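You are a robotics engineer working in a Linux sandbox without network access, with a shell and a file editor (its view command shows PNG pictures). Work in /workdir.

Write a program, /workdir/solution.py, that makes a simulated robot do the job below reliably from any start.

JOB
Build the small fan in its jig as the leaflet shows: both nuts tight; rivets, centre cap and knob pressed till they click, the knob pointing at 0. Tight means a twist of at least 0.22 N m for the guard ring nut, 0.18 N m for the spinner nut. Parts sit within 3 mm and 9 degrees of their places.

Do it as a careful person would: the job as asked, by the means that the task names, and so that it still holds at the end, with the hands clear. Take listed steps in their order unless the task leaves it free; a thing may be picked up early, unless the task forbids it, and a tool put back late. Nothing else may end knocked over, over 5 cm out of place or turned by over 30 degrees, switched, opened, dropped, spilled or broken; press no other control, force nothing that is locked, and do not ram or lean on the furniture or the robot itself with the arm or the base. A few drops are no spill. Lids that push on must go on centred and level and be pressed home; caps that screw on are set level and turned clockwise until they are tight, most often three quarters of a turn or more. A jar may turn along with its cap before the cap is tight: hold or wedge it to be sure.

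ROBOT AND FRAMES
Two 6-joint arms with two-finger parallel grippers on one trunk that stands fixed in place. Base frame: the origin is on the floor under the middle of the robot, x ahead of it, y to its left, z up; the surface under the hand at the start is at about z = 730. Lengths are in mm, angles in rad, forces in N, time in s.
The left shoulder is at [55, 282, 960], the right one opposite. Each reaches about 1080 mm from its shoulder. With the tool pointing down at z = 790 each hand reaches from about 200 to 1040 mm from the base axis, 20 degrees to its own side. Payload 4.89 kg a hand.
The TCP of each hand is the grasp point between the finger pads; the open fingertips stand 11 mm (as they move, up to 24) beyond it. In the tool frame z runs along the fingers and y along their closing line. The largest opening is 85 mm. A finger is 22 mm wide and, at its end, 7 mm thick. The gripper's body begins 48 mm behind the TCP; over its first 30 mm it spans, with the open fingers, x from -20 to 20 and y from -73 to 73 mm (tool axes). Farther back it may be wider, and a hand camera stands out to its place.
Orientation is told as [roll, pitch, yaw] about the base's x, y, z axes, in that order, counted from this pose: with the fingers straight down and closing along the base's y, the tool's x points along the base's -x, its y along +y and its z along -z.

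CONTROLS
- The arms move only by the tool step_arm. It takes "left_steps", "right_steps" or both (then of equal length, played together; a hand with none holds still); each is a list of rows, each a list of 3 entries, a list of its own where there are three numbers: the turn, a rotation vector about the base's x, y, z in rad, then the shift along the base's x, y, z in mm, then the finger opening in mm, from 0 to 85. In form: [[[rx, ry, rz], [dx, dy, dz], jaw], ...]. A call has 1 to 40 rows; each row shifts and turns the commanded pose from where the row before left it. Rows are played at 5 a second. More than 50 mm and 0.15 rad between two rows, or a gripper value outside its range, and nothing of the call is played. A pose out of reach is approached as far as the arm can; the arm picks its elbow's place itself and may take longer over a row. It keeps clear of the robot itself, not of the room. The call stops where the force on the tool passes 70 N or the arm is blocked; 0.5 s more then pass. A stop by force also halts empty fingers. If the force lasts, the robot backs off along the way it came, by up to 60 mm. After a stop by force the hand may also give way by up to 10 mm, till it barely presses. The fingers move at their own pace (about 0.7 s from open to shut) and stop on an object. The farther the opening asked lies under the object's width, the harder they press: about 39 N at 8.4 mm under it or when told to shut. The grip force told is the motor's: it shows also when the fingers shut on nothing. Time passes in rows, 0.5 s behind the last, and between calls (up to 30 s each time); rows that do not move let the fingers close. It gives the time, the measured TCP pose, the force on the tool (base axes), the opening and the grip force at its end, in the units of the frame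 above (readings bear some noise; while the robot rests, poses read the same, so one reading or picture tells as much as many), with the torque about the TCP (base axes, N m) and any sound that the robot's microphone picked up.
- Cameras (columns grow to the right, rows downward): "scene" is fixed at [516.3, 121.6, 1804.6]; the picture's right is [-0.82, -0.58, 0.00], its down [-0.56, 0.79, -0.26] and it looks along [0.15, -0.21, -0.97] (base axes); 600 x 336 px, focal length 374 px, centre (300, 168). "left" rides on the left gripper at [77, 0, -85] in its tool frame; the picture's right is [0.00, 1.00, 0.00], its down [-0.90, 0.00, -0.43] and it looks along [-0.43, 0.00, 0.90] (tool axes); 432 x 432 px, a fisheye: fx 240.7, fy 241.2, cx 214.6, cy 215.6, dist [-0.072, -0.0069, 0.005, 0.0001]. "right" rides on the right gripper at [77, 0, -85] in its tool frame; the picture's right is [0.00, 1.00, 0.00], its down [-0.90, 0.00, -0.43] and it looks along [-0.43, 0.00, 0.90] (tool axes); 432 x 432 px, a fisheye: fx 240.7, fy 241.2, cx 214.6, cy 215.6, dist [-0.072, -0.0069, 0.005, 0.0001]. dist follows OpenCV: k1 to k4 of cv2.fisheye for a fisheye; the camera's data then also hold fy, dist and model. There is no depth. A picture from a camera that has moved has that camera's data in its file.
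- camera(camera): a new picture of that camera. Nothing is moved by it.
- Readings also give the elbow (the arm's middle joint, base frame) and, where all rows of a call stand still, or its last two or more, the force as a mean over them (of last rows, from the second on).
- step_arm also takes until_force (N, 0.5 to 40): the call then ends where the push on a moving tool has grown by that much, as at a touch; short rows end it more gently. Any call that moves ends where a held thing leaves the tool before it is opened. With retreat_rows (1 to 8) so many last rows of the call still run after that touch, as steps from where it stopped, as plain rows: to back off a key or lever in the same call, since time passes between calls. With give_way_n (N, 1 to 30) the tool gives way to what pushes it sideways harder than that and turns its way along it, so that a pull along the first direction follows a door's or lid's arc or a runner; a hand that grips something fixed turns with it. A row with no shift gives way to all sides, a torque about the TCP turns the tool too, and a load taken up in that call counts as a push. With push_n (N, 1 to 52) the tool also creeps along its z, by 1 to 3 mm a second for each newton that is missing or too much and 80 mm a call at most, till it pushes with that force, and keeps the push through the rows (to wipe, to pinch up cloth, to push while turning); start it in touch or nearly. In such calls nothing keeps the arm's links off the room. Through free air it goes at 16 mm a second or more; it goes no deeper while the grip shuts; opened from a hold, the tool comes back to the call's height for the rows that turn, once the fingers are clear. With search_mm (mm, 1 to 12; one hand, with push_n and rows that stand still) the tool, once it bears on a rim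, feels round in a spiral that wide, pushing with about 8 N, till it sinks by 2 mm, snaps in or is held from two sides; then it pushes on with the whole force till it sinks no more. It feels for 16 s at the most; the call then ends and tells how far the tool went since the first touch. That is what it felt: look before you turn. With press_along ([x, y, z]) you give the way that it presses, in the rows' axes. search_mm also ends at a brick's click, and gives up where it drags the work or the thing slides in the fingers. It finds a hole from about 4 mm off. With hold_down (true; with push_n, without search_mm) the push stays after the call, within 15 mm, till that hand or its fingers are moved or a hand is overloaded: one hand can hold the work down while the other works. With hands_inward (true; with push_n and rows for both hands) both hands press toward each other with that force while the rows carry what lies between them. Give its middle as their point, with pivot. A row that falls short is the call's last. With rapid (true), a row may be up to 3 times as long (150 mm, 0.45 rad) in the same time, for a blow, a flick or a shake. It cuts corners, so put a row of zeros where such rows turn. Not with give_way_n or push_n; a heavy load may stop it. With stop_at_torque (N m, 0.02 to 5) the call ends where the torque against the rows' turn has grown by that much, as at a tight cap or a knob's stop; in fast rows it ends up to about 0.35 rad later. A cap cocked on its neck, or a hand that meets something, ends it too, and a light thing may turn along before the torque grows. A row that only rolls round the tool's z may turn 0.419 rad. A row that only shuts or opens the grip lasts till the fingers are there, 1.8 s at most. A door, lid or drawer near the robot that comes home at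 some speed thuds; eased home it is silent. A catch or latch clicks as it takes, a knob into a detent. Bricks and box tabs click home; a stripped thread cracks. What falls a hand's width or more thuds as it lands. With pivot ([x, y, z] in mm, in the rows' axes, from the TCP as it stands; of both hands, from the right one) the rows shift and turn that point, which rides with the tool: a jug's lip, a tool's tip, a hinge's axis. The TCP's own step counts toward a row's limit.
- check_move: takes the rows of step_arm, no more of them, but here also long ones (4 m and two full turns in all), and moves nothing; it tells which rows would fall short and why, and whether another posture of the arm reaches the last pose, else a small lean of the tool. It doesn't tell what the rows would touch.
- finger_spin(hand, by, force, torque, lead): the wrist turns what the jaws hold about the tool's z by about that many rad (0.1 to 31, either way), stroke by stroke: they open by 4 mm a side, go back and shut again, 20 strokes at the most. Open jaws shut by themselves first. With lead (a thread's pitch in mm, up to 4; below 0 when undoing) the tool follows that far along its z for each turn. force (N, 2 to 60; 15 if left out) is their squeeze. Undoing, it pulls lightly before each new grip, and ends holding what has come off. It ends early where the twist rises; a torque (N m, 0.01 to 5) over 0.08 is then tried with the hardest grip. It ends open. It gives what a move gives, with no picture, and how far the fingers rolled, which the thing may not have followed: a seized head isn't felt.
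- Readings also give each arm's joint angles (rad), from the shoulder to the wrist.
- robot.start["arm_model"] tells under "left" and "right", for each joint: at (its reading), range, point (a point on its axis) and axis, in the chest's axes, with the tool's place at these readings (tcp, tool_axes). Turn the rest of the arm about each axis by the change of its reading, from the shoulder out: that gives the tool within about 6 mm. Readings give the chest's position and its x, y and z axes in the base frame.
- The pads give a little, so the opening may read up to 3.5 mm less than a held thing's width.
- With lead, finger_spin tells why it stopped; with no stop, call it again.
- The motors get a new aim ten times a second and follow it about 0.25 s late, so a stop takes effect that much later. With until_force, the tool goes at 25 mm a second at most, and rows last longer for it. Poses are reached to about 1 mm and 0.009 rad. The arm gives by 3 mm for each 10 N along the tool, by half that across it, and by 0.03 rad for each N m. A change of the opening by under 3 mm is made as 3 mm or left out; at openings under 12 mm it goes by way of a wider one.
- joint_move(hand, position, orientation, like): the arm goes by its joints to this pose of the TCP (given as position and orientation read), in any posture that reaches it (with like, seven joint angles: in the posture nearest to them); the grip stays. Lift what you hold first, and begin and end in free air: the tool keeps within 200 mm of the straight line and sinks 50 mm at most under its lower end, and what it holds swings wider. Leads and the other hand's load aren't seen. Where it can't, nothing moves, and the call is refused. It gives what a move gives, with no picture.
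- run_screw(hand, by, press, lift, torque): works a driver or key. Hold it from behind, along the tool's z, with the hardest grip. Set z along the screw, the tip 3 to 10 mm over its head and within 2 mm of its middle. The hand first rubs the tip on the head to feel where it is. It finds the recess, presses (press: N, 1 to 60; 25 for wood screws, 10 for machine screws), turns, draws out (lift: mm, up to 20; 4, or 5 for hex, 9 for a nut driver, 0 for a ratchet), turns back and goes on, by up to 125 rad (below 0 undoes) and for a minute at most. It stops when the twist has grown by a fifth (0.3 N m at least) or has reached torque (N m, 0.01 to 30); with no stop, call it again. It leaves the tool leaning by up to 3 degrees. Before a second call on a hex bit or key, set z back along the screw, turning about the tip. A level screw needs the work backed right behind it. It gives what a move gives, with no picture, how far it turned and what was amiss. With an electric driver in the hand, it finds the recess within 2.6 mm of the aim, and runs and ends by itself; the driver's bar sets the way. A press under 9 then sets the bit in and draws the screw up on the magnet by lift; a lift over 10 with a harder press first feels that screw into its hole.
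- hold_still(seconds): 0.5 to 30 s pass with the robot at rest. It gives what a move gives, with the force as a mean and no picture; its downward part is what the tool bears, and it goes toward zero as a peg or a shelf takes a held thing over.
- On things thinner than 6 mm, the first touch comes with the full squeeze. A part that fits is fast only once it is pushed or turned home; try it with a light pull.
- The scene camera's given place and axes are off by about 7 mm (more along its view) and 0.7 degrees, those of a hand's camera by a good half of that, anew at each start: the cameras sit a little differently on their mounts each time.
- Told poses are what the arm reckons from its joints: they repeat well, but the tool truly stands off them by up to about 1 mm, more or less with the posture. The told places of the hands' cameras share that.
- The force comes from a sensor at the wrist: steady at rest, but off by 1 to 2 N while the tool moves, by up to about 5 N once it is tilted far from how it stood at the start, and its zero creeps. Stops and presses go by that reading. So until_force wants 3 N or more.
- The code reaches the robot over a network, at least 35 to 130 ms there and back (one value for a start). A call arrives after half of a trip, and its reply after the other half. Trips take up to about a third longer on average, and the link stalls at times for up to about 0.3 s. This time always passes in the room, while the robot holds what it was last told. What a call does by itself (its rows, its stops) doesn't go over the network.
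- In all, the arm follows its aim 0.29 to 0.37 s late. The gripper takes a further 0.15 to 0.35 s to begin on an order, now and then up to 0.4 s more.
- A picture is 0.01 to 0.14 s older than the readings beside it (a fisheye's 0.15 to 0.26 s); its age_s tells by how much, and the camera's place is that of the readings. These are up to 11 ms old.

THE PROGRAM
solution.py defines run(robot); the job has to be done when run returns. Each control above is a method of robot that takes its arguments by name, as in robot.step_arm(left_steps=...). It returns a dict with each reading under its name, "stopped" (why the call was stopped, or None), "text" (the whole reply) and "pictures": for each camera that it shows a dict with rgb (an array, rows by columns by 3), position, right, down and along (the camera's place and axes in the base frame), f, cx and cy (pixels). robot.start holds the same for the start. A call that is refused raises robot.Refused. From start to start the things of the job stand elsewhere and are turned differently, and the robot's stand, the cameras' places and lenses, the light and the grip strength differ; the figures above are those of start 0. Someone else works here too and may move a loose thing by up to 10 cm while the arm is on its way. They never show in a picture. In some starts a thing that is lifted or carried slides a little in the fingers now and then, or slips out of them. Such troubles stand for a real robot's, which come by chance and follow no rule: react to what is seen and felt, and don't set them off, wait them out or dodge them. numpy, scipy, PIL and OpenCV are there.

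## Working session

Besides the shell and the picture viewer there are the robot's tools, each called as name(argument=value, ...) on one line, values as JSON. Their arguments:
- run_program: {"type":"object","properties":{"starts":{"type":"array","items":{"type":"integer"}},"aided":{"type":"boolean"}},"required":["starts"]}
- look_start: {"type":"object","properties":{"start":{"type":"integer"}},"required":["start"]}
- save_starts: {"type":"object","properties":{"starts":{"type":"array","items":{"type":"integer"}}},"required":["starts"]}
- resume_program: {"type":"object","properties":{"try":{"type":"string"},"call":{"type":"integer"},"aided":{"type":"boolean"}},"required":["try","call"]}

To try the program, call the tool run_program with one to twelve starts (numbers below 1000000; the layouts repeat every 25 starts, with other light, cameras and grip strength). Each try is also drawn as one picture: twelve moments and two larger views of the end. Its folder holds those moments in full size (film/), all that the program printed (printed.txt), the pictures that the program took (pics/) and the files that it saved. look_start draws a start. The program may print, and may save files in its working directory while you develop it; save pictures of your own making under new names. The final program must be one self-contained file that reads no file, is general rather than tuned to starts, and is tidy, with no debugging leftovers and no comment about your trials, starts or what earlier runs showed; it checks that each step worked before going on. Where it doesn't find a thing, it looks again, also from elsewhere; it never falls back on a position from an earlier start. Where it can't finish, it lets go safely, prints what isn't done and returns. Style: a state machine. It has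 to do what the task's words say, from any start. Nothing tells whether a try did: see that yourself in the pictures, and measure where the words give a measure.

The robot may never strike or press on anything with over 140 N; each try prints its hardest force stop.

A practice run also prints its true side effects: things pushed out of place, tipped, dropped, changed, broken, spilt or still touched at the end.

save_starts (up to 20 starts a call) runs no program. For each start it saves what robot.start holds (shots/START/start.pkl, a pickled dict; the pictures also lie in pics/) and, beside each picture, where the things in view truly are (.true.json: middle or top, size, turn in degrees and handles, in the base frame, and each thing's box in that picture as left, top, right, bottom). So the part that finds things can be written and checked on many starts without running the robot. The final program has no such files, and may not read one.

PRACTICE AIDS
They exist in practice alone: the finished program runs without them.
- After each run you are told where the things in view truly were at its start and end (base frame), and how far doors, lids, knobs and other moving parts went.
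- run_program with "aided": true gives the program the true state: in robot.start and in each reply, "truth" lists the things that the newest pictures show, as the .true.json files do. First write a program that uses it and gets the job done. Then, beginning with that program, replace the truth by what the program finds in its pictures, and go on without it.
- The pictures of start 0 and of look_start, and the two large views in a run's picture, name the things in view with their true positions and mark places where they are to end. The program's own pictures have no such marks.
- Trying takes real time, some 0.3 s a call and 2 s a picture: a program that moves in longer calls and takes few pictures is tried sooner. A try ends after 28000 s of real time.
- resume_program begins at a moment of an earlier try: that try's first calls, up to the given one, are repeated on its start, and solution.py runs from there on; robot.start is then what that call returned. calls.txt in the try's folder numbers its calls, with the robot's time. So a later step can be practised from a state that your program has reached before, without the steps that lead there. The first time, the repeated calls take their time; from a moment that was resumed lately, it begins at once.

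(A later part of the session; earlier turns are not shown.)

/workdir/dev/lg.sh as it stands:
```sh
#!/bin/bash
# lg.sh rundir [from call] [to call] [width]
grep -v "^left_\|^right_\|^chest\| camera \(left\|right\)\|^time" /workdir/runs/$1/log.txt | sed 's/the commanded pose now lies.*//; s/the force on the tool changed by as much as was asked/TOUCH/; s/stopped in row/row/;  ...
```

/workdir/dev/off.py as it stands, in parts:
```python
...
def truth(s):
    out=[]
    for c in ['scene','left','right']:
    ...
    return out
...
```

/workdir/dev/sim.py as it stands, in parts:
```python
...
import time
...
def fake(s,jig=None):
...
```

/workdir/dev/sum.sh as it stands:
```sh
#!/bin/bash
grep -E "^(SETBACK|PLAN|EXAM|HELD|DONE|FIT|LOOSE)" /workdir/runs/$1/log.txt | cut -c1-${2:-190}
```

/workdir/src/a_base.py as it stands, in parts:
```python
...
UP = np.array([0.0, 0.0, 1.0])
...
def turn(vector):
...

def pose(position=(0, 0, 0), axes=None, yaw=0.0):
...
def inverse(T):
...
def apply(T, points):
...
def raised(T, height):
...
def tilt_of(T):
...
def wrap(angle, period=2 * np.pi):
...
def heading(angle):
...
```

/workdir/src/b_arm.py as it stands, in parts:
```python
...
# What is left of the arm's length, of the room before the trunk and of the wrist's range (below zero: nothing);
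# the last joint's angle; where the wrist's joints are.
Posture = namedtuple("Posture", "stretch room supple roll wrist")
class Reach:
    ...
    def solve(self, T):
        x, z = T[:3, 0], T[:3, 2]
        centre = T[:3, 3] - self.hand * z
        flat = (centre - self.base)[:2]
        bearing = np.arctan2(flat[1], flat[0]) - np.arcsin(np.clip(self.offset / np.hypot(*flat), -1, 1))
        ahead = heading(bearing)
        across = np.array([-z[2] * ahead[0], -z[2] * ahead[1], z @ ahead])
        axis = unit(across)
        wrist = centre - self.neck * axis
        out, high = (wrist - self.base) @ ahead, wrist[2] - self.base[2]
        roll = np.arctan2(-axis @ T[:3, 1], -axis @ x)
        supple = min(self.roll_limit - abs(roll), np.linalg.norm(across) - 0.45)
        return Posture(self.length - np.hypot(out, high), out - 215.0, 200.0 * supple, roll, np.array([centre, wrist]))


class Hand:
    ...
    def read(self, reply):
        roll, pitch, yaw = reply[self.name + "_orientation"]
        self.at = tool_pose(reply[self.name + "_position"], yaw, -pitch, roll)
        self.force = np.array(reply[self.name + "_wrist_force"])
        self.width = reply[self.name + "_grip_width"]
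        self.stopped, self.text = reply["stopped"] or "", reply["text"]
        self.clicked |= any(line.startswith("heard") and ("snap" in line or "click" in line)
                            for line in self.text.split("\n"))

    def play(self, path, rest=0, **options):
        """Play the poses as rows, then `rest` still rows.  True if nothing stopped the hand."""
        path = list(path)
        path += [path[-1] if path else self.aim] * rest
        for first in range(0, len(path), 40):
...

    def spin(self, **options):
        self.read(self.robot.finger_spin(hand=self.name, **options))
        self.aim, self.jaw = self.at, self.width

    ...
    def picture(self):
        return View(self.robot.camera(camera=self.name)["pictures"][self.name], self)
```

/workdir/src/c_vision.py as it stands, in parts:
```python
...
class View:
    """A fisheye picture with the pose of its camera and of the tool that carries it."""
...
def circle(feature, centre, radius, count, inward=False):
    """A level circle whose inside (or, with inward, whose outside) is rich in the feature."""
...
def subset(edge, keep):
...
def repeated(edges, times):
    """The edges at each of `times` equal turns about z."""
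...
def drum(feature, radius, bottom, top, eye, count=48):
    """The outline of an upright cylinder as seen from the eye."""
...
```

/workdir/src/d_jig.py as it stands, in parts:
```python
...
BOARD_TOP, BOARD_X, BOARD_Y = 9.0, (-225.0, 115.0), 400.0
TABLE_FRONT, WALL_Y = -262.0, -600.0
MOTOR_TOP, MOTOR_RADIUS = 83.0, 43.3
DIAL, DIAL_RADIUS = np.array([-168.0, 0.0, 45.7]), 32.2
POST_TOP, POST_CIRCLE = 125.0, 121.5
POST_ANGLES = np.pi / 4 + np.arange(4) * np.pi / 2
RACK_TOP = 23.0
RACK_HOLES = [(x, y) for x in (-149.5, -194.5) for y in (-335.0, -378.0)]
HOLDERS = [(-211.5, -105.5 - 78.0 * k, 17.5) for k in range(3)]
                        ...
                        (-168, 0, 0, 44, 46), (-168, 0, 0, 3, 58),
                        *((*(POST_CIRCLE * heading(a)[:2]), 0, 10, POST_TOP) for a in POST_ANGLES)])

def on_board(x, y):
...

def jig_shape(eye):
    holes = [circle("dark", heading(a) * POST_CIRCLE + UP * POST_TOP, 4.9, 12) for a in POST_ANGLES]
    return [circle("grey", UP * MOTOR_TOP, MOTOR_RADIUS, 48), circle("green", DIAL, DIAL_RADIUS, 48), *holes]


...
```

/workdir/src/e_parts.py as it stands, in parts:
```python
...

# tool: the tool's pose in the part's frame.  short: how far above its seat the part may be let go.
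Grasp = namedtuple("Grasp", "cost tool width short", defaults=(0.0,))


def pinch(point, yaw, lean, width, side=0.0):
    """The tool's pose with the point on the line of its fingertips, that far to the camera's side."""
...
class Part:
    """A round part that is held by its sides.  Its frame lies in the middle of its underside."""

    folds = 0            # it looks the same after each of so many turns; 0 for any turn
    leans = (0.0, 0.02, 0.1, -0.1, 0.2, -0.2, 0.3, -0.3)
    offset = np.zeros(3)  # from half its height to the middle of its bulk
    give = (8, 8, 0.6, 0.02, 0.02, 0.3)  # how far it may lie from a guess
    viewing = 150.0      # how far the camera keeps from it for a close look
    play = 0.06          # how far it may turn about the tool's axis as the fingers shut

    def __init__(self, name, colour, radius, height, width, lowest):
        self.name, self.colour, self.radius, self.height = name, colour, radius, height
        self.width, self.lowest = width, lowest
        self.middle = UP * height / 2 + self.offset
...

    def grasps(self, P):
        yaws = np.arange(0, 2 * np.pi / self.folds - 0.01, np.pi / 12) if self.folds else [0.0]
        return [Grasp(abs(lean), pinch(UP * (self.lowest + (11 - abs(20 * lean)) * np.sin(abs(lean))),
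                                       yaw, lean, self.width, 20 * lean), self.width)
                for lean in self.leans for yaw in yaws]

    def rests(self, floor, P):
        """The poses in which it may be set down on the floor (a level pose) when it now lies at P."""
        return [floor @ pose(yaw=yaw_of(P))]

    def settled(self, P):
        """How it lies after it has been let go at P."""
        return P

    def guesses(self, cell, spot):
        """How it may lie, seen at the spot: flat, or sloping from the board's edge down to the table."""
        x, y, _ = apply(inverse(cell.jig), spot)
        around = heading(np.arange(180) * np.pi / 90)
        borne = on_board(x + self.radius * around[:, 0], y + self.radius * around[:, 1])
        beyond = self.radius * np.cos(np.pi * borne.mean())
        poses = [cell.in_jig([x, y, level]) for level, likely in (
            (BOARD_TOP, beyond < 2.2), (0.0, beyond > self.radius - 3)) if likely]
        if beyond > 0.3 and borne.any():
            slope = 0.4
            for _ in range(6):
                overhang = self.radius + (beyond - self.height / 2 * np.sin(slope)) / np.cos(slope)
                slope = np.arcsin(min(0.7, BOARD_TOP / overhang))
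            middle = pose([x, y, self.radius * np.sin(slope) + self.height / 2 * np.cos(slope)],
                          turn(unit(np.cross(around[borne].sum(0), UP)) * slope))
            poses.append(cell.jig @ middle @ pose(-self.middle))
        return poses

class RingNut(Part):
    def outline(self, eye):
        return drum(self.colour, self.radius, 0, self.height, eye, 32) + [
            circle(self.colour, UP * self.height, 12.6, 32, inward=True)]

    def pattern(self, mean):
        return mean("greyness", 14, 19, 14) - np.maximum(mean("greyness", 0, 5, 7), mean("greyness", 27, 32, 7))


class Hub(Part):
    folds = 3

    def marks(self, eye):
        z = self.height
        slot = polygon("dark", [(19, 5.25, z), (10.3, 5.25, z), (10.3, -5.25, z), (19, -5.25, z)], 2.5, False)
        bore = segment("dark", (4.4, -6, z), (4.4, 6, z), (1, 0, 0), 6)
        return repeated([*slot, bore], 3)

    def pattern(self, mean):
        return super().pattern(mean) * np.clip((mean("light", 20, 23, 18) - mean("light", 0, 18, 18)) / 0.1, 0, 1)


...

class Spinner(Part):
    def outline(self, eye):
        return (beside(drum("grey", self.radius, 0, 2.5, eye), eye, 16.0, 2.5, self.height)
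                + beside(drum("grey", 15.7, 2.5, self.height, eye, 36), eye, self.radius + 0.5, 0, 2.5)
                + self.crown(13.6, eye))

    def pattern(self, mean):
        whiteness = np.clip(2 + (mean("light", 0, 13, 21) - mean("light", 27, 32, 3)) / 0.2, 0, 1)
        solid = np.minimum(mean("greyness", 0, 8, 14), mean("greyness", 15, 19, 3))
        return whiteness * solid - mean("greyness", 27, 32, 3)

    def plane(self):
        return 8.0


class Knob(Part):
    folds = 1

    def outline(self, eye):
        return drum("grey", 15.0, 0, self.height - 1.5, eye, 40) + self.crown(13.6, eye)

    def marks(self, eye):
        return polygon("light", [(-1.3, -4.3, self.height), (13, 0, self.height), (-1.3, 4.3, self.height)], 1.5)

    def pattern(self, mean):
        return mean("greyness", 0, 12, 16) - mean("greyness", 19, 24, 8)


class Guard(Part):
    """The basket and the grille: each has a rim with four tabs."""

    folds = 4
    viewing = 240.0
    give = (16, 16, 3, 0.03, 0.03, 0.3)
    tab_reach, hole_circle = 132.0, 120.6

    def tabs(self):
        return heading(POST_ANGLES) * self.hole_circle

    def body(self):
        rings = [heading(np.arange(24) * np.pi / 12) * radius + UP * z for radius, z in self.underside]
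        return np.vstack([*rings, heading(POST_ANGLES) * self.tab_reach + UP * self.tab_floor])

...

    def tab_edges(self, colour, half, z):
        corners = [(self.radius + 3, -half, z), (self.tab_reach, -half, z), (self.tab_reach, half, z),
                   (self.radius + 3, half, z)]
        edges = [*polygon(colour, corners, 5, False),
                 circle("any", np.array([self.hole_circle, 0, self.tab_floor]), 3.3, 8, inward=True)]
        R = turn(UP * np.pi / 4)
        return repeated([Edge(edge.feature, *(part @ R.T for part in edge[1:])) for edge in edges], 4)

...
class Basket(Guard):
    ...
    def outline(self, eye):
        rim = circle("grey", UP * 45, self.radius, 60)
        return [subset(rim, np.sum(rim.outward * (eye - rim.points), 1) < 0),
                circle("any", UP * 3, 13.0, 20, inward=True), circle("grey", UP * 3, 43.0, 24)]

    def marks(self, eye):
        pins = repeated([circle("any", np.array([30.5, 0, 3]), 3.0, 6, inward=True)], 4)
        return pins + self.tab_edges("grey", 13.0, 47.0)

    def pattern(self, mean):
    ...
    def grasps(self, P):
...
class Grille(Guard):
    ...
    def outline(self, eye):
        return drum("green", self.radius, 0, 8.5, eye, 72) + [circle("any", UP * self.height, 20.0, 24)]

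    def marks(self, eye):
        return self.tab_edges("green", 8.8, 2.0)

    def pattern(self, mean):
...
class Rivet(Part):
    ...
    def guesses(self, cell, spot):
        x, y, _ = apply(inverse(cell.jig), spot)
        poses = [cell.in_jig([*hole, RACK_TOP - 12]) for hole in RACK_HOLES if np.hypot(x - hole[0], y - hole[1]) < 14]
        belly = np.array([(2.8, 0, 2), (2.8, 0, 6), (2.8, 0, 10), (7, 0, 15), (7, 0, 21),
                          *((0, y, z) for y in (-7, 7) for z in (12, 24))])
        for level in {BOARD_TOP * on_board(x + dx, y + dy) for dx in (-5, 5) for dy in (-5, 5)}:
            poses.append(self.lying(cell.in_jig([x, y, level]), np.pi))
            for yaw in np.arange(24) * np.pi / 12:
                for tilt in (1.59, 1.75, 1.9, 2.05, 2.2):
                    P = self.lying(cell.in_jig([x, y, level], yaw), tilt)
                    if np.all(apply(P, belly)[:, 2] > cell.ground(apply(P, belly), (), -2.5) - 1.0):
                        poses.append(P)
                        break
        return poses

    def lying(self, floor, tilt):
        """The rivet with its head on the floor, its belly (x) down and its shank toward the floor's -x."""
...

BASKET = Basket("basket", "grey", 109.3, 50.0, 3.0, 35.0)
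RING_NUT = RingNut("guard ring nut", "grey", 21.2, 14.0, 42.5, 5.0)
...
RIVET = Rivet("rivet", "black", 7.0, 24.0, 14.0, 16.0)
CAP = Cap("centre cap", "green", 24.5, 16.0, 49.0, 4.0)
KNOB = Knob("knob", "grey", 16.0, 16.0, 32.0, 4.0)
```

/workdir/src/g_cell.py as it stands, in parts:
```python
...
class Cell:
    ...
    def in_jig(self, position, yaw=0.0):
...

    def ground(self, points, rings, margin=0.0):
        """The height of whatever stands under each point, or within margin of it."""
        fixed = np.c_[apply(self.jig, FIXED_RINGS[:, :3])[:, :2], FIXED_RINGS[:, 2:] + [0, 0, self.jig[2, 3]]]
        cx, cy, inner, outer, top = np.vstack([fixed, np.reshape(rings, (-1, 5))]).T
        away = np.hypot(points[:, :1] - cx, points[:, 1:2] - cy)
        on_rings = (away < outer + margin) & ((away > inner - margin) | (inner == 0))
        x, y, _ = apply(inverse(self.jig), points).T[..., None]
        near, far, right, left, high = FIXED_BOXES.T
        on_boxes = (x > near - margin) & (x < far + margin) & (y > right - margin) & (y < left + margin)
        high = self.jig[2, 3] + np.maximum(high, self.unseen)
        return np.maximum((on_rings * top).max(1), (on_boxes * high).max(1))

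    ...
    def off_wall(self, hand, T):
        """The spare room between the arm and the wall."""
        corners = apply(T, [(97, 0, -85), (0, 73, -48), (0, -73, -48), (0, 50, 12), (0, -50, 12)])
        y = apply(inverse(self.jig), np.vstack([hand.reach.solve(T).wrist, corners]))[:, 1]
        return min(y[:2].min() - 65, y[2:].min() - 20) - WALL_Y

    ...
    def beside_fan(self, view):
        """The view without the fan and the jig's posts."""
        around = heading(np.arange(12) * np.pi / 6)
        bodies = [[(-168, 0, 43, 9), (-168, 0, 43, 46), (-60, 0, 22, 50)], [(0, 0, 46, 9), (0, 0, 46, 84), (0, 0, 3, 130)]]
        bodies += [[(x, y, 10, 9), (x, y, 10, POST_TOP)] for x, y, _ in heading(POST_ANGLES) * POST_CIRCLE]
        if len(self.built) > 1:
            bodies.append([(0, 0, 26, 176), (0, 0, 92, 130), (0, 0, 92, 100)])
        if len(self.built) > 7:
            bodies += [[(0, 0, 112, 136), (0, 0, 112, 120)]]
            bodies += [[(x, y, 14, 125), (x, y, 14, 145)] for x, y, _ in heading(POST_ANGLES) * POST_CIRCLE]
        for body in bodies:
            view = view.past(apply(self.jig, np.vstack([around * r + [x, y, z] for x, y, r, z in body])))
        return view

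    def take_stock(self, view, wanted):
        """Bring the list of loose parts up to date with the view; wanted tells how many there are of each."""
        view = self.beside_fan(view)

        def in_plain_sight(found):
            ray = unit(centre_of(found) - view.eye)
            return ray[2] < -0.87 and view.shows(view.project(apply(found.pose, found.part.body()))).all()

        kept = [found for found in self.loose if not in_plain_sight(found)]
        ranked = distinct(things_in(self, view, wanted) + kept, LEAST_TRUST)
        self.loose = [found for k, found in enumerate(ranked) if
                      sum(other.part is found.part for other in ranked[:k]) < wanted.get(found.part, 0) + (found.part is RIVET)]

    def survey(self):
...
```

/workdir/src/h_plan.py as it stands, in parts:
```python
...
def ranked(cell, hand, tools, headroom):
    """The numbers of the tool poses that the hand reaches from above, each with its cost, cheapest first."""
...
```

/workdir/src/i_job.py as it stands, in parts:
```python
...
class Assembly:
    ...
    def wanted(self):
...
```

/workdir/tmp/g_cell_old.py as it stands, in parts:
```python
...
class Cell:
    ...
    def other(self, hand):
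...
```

```bash
cd /workdir && dev/lg.sh 021_start2 0 130 260 | head -70; cat tmp/body.py
```

```text
STATE carry n 71 t167
#72 t171 R  15r d[170.0, -100.5, 95.8] j0 -> 867.1,-8,893.9 o 0.001,-0.021,0.263 F -0.1,-0.1,0.4 T 0.02,-0.02,0.01 w 43.5/39 
FIT bring [73] share 0.12 [-0.42, -0.27, -0.07, 0.0, -0.0, -0.0]
HELD guard ring nut@[0.1, 0.1, 144.2] t0 err[-0.5, 0.1, 0.1] truetilt 0 dyaw 0 vs plan [-0.36, 0.0, -0.25, 0.0, 0.0, 0.0]
STATE insert n 73 t171
#74 t172 R  3r d[0.0, 0.0, -5.1] j0 -> 867.2,-7.9,888.5 o 0.001,-0.021,0.263 F 0.4,-0.5,0 T 0.09,0.05,0.02 w 43.5/39 
#75 t178 R  32r d[0.0, 0.0, -47.5] j0 {'until_force': 4.0}-> 867.2,-8.3,855.9 o 0.005,-0.019,0.263 F 0,-0.5,0.6 T 0.08,0,0 w 43.5/38 row 25: TOUCH; 
#76 t179 R  3r d[0.0, 0.0, -1.0] j0 -> 867.1,-8.3,855.9 o 0.005,-0.021,0.263 F 0.2,0.1,2.4 T 0.02,0.03,-0.01 w 43.5/39 
   off aim [ 0.  -0.3  1. ] [0.004, 0.0, 0.002]
#77 t182 R  9r d[0.0, 0.0, -0.9] j0 {'rapid': True, 'stop_at_torque': 0.12}-> 867.1,-9.1,855 o 0.007,0.019,-2.616 F -0.1,-2.7,3.5 T -0.13,0.07,0.05 w 43.5/38 
   off aim [ 0.  -1.   0.7] [-0.003, -0.0, -0.005]
gap 11.318187973810723 roll -2.9390920066130533 2.873073909747924
#78 t183 R  1r d[0.0, 0.0, 0.0] j52 -> 866.9,-7.9,854.2 o 0.005,0.021,-2.615 F 0.4,-0.3,-0.2 T 0.05,0.05,-0.01 w 52.9/0 
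#79 t187 R  15r d[0.0, 0.0, 0.0] j52 {'rapid': True}-> 866.9,-7.7,853.9 o -0.005,0.018,-3.025 F 0.1,-0.2,-0.1 T 0.03,0.02,-0.01 w 52.9/0 
#80 t188 R  1r d[0.0, 0.0, 0.0] j40 -> 867.2,-8.4,854.3 o -0.004,0.018,-3.025 F -1.6,-3.2,0.3 T 0.02,-0.07,-0.02 w 44/18 
#81 t194 R  17r d[0.0, 0.0, -1.9] j40 {'rapid': True, 'stop_at_torque': 0.12}-> 866.8,-8.2,852.5 o 0.012,0.019,-2.615 F 0.7,-1,-0.2 T -0.08,-0.02,0.05 w 44/18 
gap 8.819463156872303 roll -2.940476054035556 5.868627509481335
#82 t196 R  1r d[0.0, 0.0, 0.0] j52 -> 867.5,-7.4,852.1 o 0,0.019,-2.614 F 0.5,-0.1,0 T 0.02,0.07,0.02 w 53.2/0 
#83 t199 R  15r d[0.0, 0.0, 0.0] j52 {'rapid': True}-> 867.2,-7.6,851.9 o -0.005,0.018,-3.028 F 0.4,-0.3,0.3 T 0.05,0.02,-0.01 w 53.2/0 
#84 camera scene
TR 1 [('white gua', [868.0, -9.0, 839.0], 180.0), ('guard rin', [868.0, -9.0, 833.0], 89.0), ('small fan', [783.0, -8.0, 800.0], -90.0)]
#85 t200 R  1r d[0.0, 0.0, 0.0] j40 -> 867.3,-8.7,852.4 o -0.003,0.018,-3.03 F -0.8,-2.8,0.3 T -0.02,0,0 w 43.5/19 
#86 t206 R  17r d[0.0, 0.0, -1.9] j40 {'rapid': True, 'stop_at_torque': 0.12}-> 867.1,-8.4,850.5 o 0.009,0.017,-2.613 F -0.6,-0.8,0 T -0.23,-0.15,0.04 w 43.5/18 
gap 6.817364550805792 roll -2.9374532390420858 5.86870685719019
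#87 t207 R  1r d[0.0, 0.0, 0.0] j52 -> 867,-7.9,850.4 o 0.002,0.022,-2.613 F 0.1,-0.5,0.1 T 0.09,0,0.01 w 52.9/0 
#88 t211 R  15r d[0.0, 0.0, 0.0] j52 {'rapid': True}-> 866.9,-7.5,850 o -0.009,0.021,-3.028 F 0.5,0.1,0.2 T 0,0.05,0.01 w 52.9/0 
#89 t212 R  1r d[0.0, 0.0, 0.0] j40 -> 867.3,-8.5,850.1 o -0.007,0.021,-3.028 F -0.1,-1.5,0 T 0.04,0.02,0.02 w 42.3/18 
#90 t217 R  17r d[0.0, 0.0, -1.9] j40 {'rapid': True, 'stop_at_torque': 0.12}-> 866.5,-8.3,847.9 o 0.009,0.017,-2.615 F 2,-0.4,0.2 T -0.13,0.03,0.05 w 42.3/18 
gap 4.217364550805769 roll -2.9397838725956773 5.868932774293722
#91 t218 R  1r d[0.0, 0.0, 0.0] j52 -> 866.9,-7.3,847.8 o 0.002,0.025,-2.614 F 0.2,-0.1,-0.3 T 0.03,0.04,0.01 w 52.9/0 
#92 t222 R  15r d[0.0, 0.0, 0.0] j52 {'rapid': True}-> 867.2,-7.6,848.1 o -0.003,0.019,-3.028 F 0.1,0,-0.2 T 0.01,0.01,-0.01 w 52.9/0 
#93 camera scene
TR 3 [('white gua', [868.0, -9.0, 839.0], 180.0), ('guard rin', [867.0, -9.0, 829.0], 136.0), ('small fan', [783.0, -8.0, 800.0], -90.0)]
#94 t223 R  1r d[0.0, 0.0, 0.0] j40 -> 867.3,-8.5,848.2 o -0.003,0.021,-3.028 F 0.1,-0.4,0.2 T 0.01,0.01,0 w 43.2/18 
#95 t229 R  17r d[0.0, 0.0, -1.9] j40 {'rapid': True, 'stop_at_torque': 0.12}-> 867,-8,846.4 o 0.009,0.023,-2.618 F -0.1,0.1,0 T -0.06,0,0.01 w 42.8/19 
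gap 2.721445538068906 roll -2.942641906319684 5.868909566123937
#96 t230 R  1r d[0.0, 0.0, 0.0] j52 -> 867,-7.7,846.7 o 0.002,0.024,-2.618 F 0.5,-0.3,0.1 T 0.06,0.05,-0.01 w 53.2/0 
#97 t234 R  15r d[0.0, 0.0, 0.0] j52 {'rapid': True}-> 866.6,-7.7,846.5 o -0.005,0.019,-3.03 F 0.5,0.2,-0.3 T -0.02,0.04,-0.01 w 53.2/0 
#98 t235 R  1r d[0.0, 0.0, 0.0] j40 -> 866.7,-8.3,846.7 o -0.005,0.023,-3.029 F 0.8,-0.1,0 T -0.18,0.04,-0.03 w 43.5/19 
#99 t241 R  17r d[0.0, 0.0, -1.9] j40 {'rapid': True, 'stop_at_torque': 0.12}-> 866.6,-8.4,844.3 o 0.007,0.024,-2.614 F 0,-0.5,-0.2 T -0.05,-0.03,0.03 w 43.5/18 
gap 0.6217901545261384 roll -2.9377525629791603 5.869175571246396
#100 t243 R  1r d[0.0, 0.0, 0.0] j52 -> 866.6,-8.4,844.2 o 0.002,0.019,-2.623 F 0.2,-0.1,0.2 T 0.04,0.01,0.01 w 52.9/0 
   off aim [-0.5 -0.3 -0.6] [-0.001, 0.003, -0.011]
#101 t246 R  15r d[0.0, 0.0, 0.0] j52 {'rapid': True}-> 866.7,-8.2,844.6 o -0.005,0.021,-3.032 F 0,-0.1,-0.2 T 0,-0.02,0.01 w 52.9/0 
#102 camera scene
TR 5 [('white gua', [868.0, -8.0, 839.0], 180.0), ('guard rin', [867.0, -8.0, 826.0], -171.0), ('small fan', [783.0, -8.0, 800.0], -90.0)]
#103 t248 R  1r d[0.0, 0.0, 0.0] j40 -> 866.8,-8.4,844.8 o -0.004,0.021,-3.032 F 0.5,-0.5,-0.5 T 0.02,0.04,-0.01 w 44/19 
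#104 t257 R  40r d[0.0, 0.0, -1.3] j40 {'rapid': False, 'stop_at_torque': 0.12}-> 866.7,-8.4,843.4 o 0.012,-0.007,-0.73 F 3.2,0.6,-0.5 T -0.21,0.11,0.04 w 44/18 
#105 t261 R  19r d[0.0, 0.0, -0.6] j40 {'rapid': False, 'stop_at_torque': 0.12}-> 866.9,-8.1,842.9 o 0.003,0.023,-2.391 F 0.3,0,-0.1 T 0.01,0.06,-0.06 w 43.5/17 row 19: the torque grew by the amount asked; the commanded pose is now the measured one
gap -0.779520843566047 roll -2.712627680726023 5.869118464453782
#106 camera scene
TR low [('white gua', [868.0, -8.0, 839.0], -180.0), ('guard rin', [867.0, -8.0, 824.0], -129.0), ('small fan', [783.0, -8.0, 800.0], -90.0)]
#107 t284 R finger_spin  {'by': 3.0, 'force': 20.0, 'torque': 0.34, 'lead': 2.0}-> 866.8,-8.3,843.2 o 0,-0.019,0.461 F 0.3,-0.5,-0.1 T 0.08,0.03,-0.01 w 64.8/0 fingers rolled: 0.14 | strokes: 2 | stopped: the twist at the wrist rose to the torque asked for
#108 camera scene
TR tight [('white gua', [867.0, -8.0, 839.0], -180.0), ('guard rin', [867.0, -8.0, 824.0], -140.0), ('small fan', [783.0, -8.0, 800.0], -89.0)]
#109 t284 R  1r d[0.0, 0.0, 0.0] j65 -> 866.8,-8.3,843.3 o 0,-0.019,0.461 F 0.6,-0.2,-0.1 T 0.04,0.06,-0.01 w 64.8/0 
#110 t286 R  7r d[0.0, 0.0, 26.0] j65 -> 866.9,-7.8,869 o 0,-0.019,0.461 F 0.3,-0.4,-0.5 T 0.07,0.03,-0.01 w 64.8/0 
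DONE 1 t286 guard ring nut@[0.0, 0.0, 94.0] t0 err[0.4, 0.0, -0.2] truetilt 0 dyaw 0
#111 t289 R  8r d[-8.2, -60.0, 65.4] j65 -> 859.3,-67.9,935 o -0.007,-0.003,0.003 F -0.2,0.3,-0.3 T -0.03,-0.04,-0.01 w 64.4/0 
#112 t290 R  1r d[0.0, 0.0, 0.0] j85 -> 859.3,-67.8,935 o -0.007,-0.003,0.003 F 0.1,0.4,0 T -0.06,0.01,0 w 85.2/0 
#114 t292 R  8r d[-28.7, 103.1, -0.1] j85 -> 830.1,35.2,934.1 o 0.004,0.002,0.004 F -0.1,-0.2,-0.4 T 0.05,-0.03,0 w 85.2/0 
MEAS [113, 115] 0.53 [-0.66  0.32 83.74] yaw 0.68 basket@[-0.8, 0.3, 108.7] t0 err[-0.4, 0.3, -0.4] truetilt 0 dyaw 1
#116 camera scene
TR  [('white gua', [867.0, -8.0, 839.0], -180.0), ('guard rin', [867.0, -8.0, 824.0], -140.0), ('small fan', [783.0, -8.0, 800.0], -89.0)]
#117 t294 R  1r d[0.0, 0.0, 0.0] j17 -> 830.2,35.2,934.2 o 0.004,0.002,0.004 F 0,-0.3,-0.1 T 0.06,-0.02,0.01 w 17.2/0 
#118 t297 R  10r d[37.6, -150.7, -41.9] j17 -> 867.5,-115.7,892.8 o 0.003,-0.005,0.012 F 0.1,0.1,-0.1 T -0.01,0.04,0 w 17.2/0 
#119 t300 R  8r d[0.0, 0.0, -20.0] j17 -> 867.8,-115.8,872.3 o 0.003,-0.005,0.014 F -0.5,-0.2,0.2 T 0.04,-0.08,-0.01 w 17.2/0 
#120 t301 R  1r d[0.0, 0.0, 0.0] j0 -> 867.8,-115.4,872.6 o 0,-0.003,0.007 F 0.4,0.7,0.3 T 0.03,0.02,-0.08 w 3.6/35 
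#121 t302 R  4r d[1.3, 0.1, 0.1] j0 -> 867.8,-115.4,872.6 o 0,-0.004,0.012 F -3.5,0.6,0.3 T 0,-0.04,-0.19 w 3.6/34 
   off aim [-1.2  0.2 -0. ] [-0.0, 0.001, -0.011]
import pickle,glob,sys
for r in sys.argv[1:]:
    last={}; print(r)
    for f in sorted(glob.glob(f'/workdir/runs/{r}/v*.pkl')):
        t=pickle.load(open(f,'rb'))['truth']; out=[]
        for x in t:
            k={'small fan body':'F','white guard basket':'B','green-rimmed grille':'G','fan jig board':'J'}.get(x['name'])
            if k:
                v='%g,%g,%g y%g t%g'%(*x['centre'],x['yaw'],x['tilt'])
                if last.get(k)!=v: out.append(k+':'+v); last[k]=v
        if out: print(f[-7:-4],'  '.join(out))
```

```bash
cd /workdir && dev/sum.sh 019_start9 170 | grep -i "basket\|^FIT" | head -12; cat > tmp/t.py <<'E'
exec(open('/workdir/dev/sim.py').read())
for s in range(25):
    a=fake(s); J=inverse(a.cell.jig)
    print(s,a.cell.jig[:2,3],' '.join('%d,%d/%d'%(*apply(J,t['centre'])[:2],t['tilt']) for t in truth(s) if t['name']=='push rivet'))
print(sorted({t['name'] for s in range(25) for t in truth(s)}))
E
python3 tmp/t.py
```

```text
FIT pick [41] share 0.78 [0.26, -0.26, -0.14, 0.0, 0.0, 0.0]
FIT bring [47] share 0.60 [-0.42, 0.38, -0.36, -0.0, 0.01, 0.01]
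EXAM choose_grasp 0.74 basket@[7.3, 337.9, 34.0] t0 err[-0.0, 0.3, 0.6] truetilt 0 dyaw -0
FIT pick [59] share 0.67 [0.68, -0.27, -0.12, -0.0, -0.0, -0.0]
FIT bring [65] share 0.45 [3.31, 1.36, -2.97, 0.03, -0.01, 0.02]
HELD basket@[2.7, 1.3, 158.5] t2 err[-0.1, -0.3, 1.1] truetilt 2 dyaw -3 vs plan [-3.46, 1.37, 2.84, -0.03, -0.0, -0.02]
FIT release [72, 74] share 0.52 [-0.04, 0.14, 0.12, 0.01, -0.0, 0.05]
DONE 0 t161 basket@[-0.1, 0.0, 109.1] t0 err[0.1, 0.4, 0.7] truetilt 0 dyaw -0
FIT pick [83] share 0.78 [0.09, -0.07, -0.15, 0.0, 0.0, 0.0]
FIT bring [89] share 0.09 [-0.37, -0.12, -0.07, 0.0, 0.0, -0.0]
FIT pick [105] share 0.85 [-0.38, -0.09, 0.3, -0.0, -0.0, 0.0]
FIT bring [111] share 0.81 [0.93, 0.56, -0.03, -0.0, -0.0, -0.0]
0 [817. -58.] -215,-347/91 -149,-335/0 -167,-409/105 -149,-378/0
1 [767.  -8.] -194,-335/0 -149,-335/0 -221,-377/91 -149,-378/0
2 [867.  -8.] -194,-335/0 -145,-312/91 -237,-367/91 -149,-378/0
3 [817.  -8.] -221,-334/91 -149,-335/0 -214,-365/91 -149,-378/0
4 [817.  -8.] -194,-335/0 -149,-335/0 -179,-411/91 -149,-378/0
5 [767.  -8.] -194,-335/0 -130,-310/91 -253,-329/91 -149,-378/0
6 [767. -58.] -204,-312/91 -149,-335/0 -242,-373/91 -149,-378/0
7 [767. -58.] -206,-309/91 -126,-335/91 -218,-353/92 -123,-371/91
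8 [ 717. -108.] -194,-335/0 -149,-335/0 -235,-367/100 -149,-378/0
9 [817.  -8.] -198,-309/91 -149,-335/0 -215,-368/91 -149,-378/0
10 [ 717. -108.] -194,-335/0 -149,-335/0 -194,-378/0 -149,-378/0
11 [817.  -8.] -194,-335/0 -155,-311/91 -228,-373/111 -149,-378/0
12 [767. -58.] -194,-335/0 -149,-335/0 -233,-337/91 -149,-378/0
13 [817.  -8.] -194,-335/0 -149,-335/0 -197,-434/91 -149,-378/0
14 [767.  -8.] -194,-335/0 -149,-335/0 -197,-411/180 -149,-378/0
15 [867.  -8.] -191,-311/91 -149,-335/0 -194,-378/0 -149,-378/0
16 [817.  -8.] -194,-335/0 -149,-335/0 -194,-378/0 -149,-378/0
17 [767.  -8.] -221,-335/91 -123,-345/91 -194,-378/0 -149,-378/0
18 [717. -58.] -259,-339/91 -135,-314/91 -209,-397/91 -149,-378/0
19 [817.  -8.] -246,-369/91 -149,-335/0 -194,-378/0 -149,-378/0
20 [ 817. -108.] -194,-335/0 -149,-335/0 -222,-369/91 -149,-378/0
21 [867. -58.] -265,-370/91 -149,-335/0 -194,-378/0 -149,-378/0
22 [767. -58.] -194,-335/0 -149,-335/0 -224,-376/91 -149,-378/0
23 [ 767. -108.] -194,-335/0 -110,-252/91 -165,-404/113 -149,-378/0
24 [867. -58.] -234,-317/91 -149,-335/0 -194,-378/0 -149,-378/0
['centre cap', 'dial knob', 'fan jig board', 'green-rimmed grille', 'guard ring nut', 'push rivet', 'rotor blade', 'rotor hub', 'small fan body', 'spinner nut', 'white guard basket']
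```

```bash
cd /workdir && cp -r src tmp/src_v1 && python3 - <<'E'
import re
def sub(f,a,b,n=1):
    s=open(f).read(); assert s.count(a)>=1,(f,a); assert n==0 or s.count(a)==n,(f,a,s.count(a)); open(f,'w').write(s.replace(a,b))
f='src/b_arm.py'
sub(f,"# the last joint's angle; where the wrist's joints are.","# the last joint's angle; where the wrist's joints and the forearm's end are.")
sub(f,"""        return Posture(self.length - np.hypot(out, high), out - 215.0, 200.0 * supple, roll, np.array([centre, wrist]))
""","""        joints = np.array([centre, wrist, wrist - self.offset * heading(bearing + np.pi / 2)])
        return Posture(self.length - np.hypot(out, high), out - 215.0, 200.0 * supple, roll, joints)
""")
sub(f,"""        self.stopped, self.text = reply["stopped"] or "", reply["text"]
        self.clicked |= any(line.startswith("heard") and ("snap" in line or "click" in line)
                            for line in self.text.split("\\n"))
""","""        self.stopped, self.text = reply["stopped"] or "", reply["text"]
        self.listen(reply)

    def listen(self, reply):
        self.clicked |= any(line.startswith("heard") and ("snap" in line or "click" in line)
                            for line in reply["text"].split("\\n"))
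""")
sub(f,"""    def spin(self, **options):
""","""    def twist(self, angle, stride, pitch=0.0, **options):
        \"\"\"Turn about the tool's axis, following a thread of that pitch.  True if nothing stopped the hand.\"\"\"
        turns = np.linspace(0, angle, int(abs(angle) / stride) + 2)[1:]
        return self.play([raised(self.aim @ pose(yaw=a), -a * pitch / (2 * np.pi)) for a in turns],
                         rapid=stride > 0.15, **options)

    def room_to_turn(self, sense):
        \"\"\"How far the last joint can still turn the tool clockwise (sense 1) or back (sense -1).\"\"\"
        return max(0.0, self.reach.roll_limit + sense * self.reach.solve(self.aim).roll)

    def spin(self, **options):
""")
sub(f,"""        return View(self.robot.camera(camera=self.name)["pictures"][self.name], self)
""","""        reply = self.robot.camera(camera=self.name)
        self.listen(reply)
        return View(reply["pictures"][self.name], self)
""")
f='src/d_jig.py'
sub(f,"""def jig_shape(eye):
    holes = [circle("dark", heading(a) * POST_CIRCLE + UP * POST_TOP, 4.9, 12) for a in POST_ANGLES]
    return [circle("grey", UP * MOTOR_TOP, MOTOR_RADIUS, 48), circle("green", DIAL, DIAL_RADIUS, 48), *holes]
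""","""def dial_shape(eye):
    return [circle("green", np.zeros(3), DIAL_RADIUS, 48)]


def jig_shape(eye):
    holes = [circle("dark", post + UP * POST_TOP, 4.9, 12) for post in POSTS]
    return [circle("grey", UP * MOTOR_TOP, MOTOR_RADIUS, 48), circle("green", DIAL, DIAL_RADIUS, 48), *holes]
""")
sub(f,"""POST_TOP, POST_CIRCLE = 125.0, 121.5
POST_ANGLES = np.pi / 4 + np.arange(4) * np.pi / 2
""","""POST_ANGLES = np.pi / 4 + np.arange(4) * np.pi / 2
POSTS, POST_TOP = heading(POST_ANGLES) * 121.5, 125.0
""")
sub(f,"*((*(POST_CIRCLE * heading(a)[:2]), 0, 10, POST_TOP) for a in POST_ANGLES)])","*((x, y, 0, 10, POST_TOP) for x, y, _ in POSTS)])")
f='src/g_cell.py'
sub(f,"heading(POST_ANGLES) * POST_CIRCLE","POSTS",2)
sub(f,"return min(y[:2].min() - 65, y[2:].min() - 20) - WALL_Y","return min(y[:3].min() - 72, y[3:].min() - 20) - WALL_Y")
sub(f,"""        self.loose = [found for k, found in enumerate(ranked) if
                      sum(other.part is found.part for other in ranked[:k]) < wanted.get(found.part, 0) + (found.part is RIVET)]
""","""        self.loose = [found for k, found in enumerate(ranked)
                      if sum(other.part is found.part for other in ranked[:k]) < wanted[found.part] + (found.part is RIVET)]
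""")
f='src/e_parts.py'
sub(f,"""# tool: the tool's pose in the part's frame.  short: how far above its seat the part may be let go.
Grasp = namedtuple("Grasp", "cost tool width short", defaults=(0.0,))
""","""# tool: the tool's pose in the part's frame.  builds: whether the grasp serves to build the part in, and
# not just to move it.  short: how far above its seat the part may be let go.
Grasp = namedtuple("Grasp", "cost tool width builds short", defaults=(True, 0.0))
""")
sub(f,"""    leans = (0.0, 0.02, 0.1, -0.1, 0.2, -0.2, 0.3, -0.3)
""","""    grip_yaws = (0.0,)   # the turns of the tool with which it is gripped, but for those of its folds
    most_lean = 0.3      # how far the tool may lean as it is built in
""")
sub(f,"""        yaws = np.arange(0, 2 * np.pi / self.folds - 0.01, np.pi / 12) if self.folds else [0.0]
        return [Grasp(abs(lean), pinch(UP * (self.lowest + (11 - abs(20 * lean)) * np.sin(abs(lean))),
                                       yaw, lean, self.width, 20 * lean), self.width)
                for lean in self.leans for yaw in yaws]
""","""        return [Grasp(abs(lean), pinch(UP * (self.lowest + (11 - abs(20 * lean)) * np.sin(abs(lean))),
                                       yaw, lean, self.width, 20 * lean), self.width, abs(lean) <= self.most_lean)
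                for lean in (0.0, 0.02, 0.1, -0.1, 0.2, -0.2, 0.3, -0.3) for yaw in self.grip_yaws]
""")
sub(f,"""class RingNut(Part):
    def outline(self, eye):
        return drum(self.colour, self.radius, 0, self.height, eye, 32) + [
            circle(self.colour, UP * self.height, 12.6, 32, inward=True)]
""","""class RingNut(Part):
    most_lean = 0.03

    def outline(self, eye):
        return drum(self.colour, self.radius, 0, self.height, eye, 32) + [
            circle(self.colour, UP * self.height, 12.6, 32, inward=True)]

    def shape(self, eye):
        return [edge._replace(feature="any") for edge in self.outline(eye)]
""")
sub(f,"""class Hub(Part):
    folds = 3
""","""class Hub(Part):
    folds = 3
    grip_yaws = np.arange(8) * np.pi / 12
""")
sub(f,"""class Spinner(Part):
""","""class Spinner(Part):
    most_lean = 0.03

""")
sub(f,"""class Knob(Part):
    folds = 1
""","""class Knob(Part):
    folds = 1
    grip_yaws = (np.arange(8) + 0.5) * np.pi / 4
""")
sub(f,"""KNOB = Knob("knob", "grey", 16.0, 16.0, 32.0, 4.0)""","""KNOB = Knob("knob", "grey", 16.0, 16.0, 29.5, 4.0)""")
sub(f,"""    folds = 4
    viewing = 240.0
""","""    folds = 4
    grip_yaws = np.arange(6) * np.pi / 12
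    viewing = 240.0
""")
sub(f,"""        rim = circle("grey", UP * 45, self.radius, 60)
        return [subset(rim, np.sum(rim.outward * (eye - rim.points), 1) < 0),
                circle("any", UP * 3, 13.0, 20, inward=True), circle("grey", UP * 3, 43.0, 24)]

    def marks(self, eye):
        pins = repeated([circle("any", np.array([30.5, 0, 3]), 3.0, 6, inward=True)], 4)
        return pins + self.tab_edges("grey", 13.0, 47.0)
""","""        return self.rim(eye) + [circle("any", UP * 3, 13.0, 20, inward=True), circle("grey", UP * 3, 43.0, 24)]

    def rim(self, eye):
        rim = circle("grey", UP * 45, self.radius, 60)
        return [subset(rim, np.sum(rim.outward * (eye - rim.points), 1) < 0)]

    def tab_edges(self):
        return self.tab_outlines("grey", 13.0, 47.0)

    def marks(self, eye):
        return self.tab_edges() + repeated([circle("any", np.array([30.5, 0, 3]), 3.0, 6, inward=True)], 4)
""")
sub(f,"    def tab_edges(self, colour, half, z):\n","""    def border(self, eye):
        \"\"\"The edges that stay in sight when more is built on it.\"\"\"
        return self.rim(eye) + self.tab_edges()

    def tab_outlines(self, colour, half, z):
""")
sub(f,"""        return drum("green", self.radius, 0, 8.5, eye, 72) + [circle("any", UP * self.height, 20.0, 24)]

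    def marks(self, eye):
        return self.tab_edges("green", 8.8, 2.0)
""","""        return self.rim(eye) + [circle("any", UP * self.height, 20.0, 24)]

    def rim(self, eye):
        return drum("green", self.radius, 0, 8.5, eye, 72)

    def tab_edges(self):
        return self.tab_outlines("green", 8.8, 2.0)

    def marks(self, eye):
        return self.tab_edges()
""")
s=open(f).read()
a=s.index("    def grasps(self, P):\n        tilt, head = tilt_of(P), self.width"); b=s.index("BASKET = Basket(")
s=s[:a]+'''    def grasps(self, P):
        tilt, head = tilt_of(P), self.width
        if tilt <= 0.5:
            leans = ((0, 0), (0, 4), (0, -4), (0.15, 4), (0.3, 6), (0.4, 7), (0.5, 7), (0.6, 7), (-0.3, -6))
            return [Grasp(abs(lean) + 0.02 * abs(side),
                          pinch(UP * (self.lowest + (11 - abs(side)) * np.sin(abs(lean))), 0, lean, head, side),
                          head, True, 2.5) for lean, side in leans]
        if tilt >= 2.6:
            return [Grasp(abs(lean), pinch(UP * (22 - 18 * abs(np.sin(lean))), yaw, np.pi + lean, head, side), head, False)
                    for side in (6.5, -6.5) for yaw in (0, np.pi) for lean in (0, 0.1, -0.1)]
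        return self.crosswise(tilt)

    def crosswise(self, tilt):
        """Grasps from above on a lying rivet.  Those that leave its head free for the other hand build it in."""
        # Each way: its cost, the gripped place on the axis, the pads' offset from it, their turn, the width.
        ways = [(0.0, 8.0, [-8.5, 0], np.pi, 5.6)]
        for skew in np.add.outer((0, np.pi), (0, 0.25, -0.25)).ravel():
            askew = 2 * abs(np.sin(skew))
            ways += [(0.3 + askew + 0.02 * abs(off), 18.0, [off, 0], skew, self.width) for off in (0, -5, 5, 9, 12)]
            ways += [(0.9 + askew, 8.0, [off, 0], skew, 5.6) for off in (-8.5, -12)]
            ways += [(0.7 + askew + 0.03 * abs(off), 12.4, [0, off], np.pi / 2 + 0.8 * wrap(skew, np.pi)
                      + np.pi * round(skew / np.pi), 23.2) for off in (0, 6, -6, 8, -8) if tilt < 1.72]
        return [Grasp(cost + 0.12 * (4.8 - depth) + 3 * np.linalg.norm(lean),
                      pose(UP * z, turn([0, -tilt, 0]) @ turn(lean)) @ pinch([*off, -depth], skew, 0, width),
                      width, cost == 0 and tilt < 1.72)
                for cost, z, off, skew, width in ways for depth in (4.8, 2.5)
                for lean in ([0, 0, 0], [0.1, 0, 0], [-0.1, 0, 0], [0, 0.1, 0], [0, -0.1, 0])]


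'''+s[b:]
a=s.index("        for level in {BOARD_TOP * on_board(x + dx"); b=s.index("            poses.append(self.lying(cell.in_jig([x, y, level]), np.pi))")
s=s[:a]+'''        around = apply(cell.jig, [(x + dx, y + dy, 0) for dx in (-5, 5) for dy in (-5, 5)])
        for level in set(np.round(cell.ground(around, (), unseen=0.0) - cell.jig[2, 3], 1)):
'''+s[b:]
s=s.replace("cell.ground(apply(P, belly), (), -2.5) - 1.0","cell.ground(apply(P, belly), (), -2.5, 0.0) - 1.0")
open(f,'w').write(s)
f='src/g_cell.py'
sub(f,"def ground(self, points, rings, margin=0.0):","def ground(self, points, rings, margin=0.0, unseen=None):")
sub(f,"np.maximum(high, self.unseen)","np.maximum(high, self.unseen if unseen is None else unseen)")
E
grep -n "unseen" src/*.py
```

```text
src/e_parts.py:346:        for level in set(np.round(cell.ground(around, (), unseen=0.0) - cell.jig[2, 3], 1)):
src/g_cell.py:15:        self.unseen = 170.0      # how high things may stand where nobody has looked yet
src/g_cell.py:30:    def ground(self, points, rings, margin=0.0, unseen=None):
src/g_cell.py:39:        high = self.jig[2, 3] + np.maximum(high, self.unseen if unseen is None else unseen)
src/g_cell.py:157:        hand, self.unseen = self.take(self.right), 170.0
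src/g_cell.py:165:        self.jig, self.unseen = pose([*jig[:2, 3], self.jig[2, 3]], yaw=yaw_of(jig)), 70.0
src/i_job.py:95:        cell.unseen, self.surveyed = 0.0, True
```

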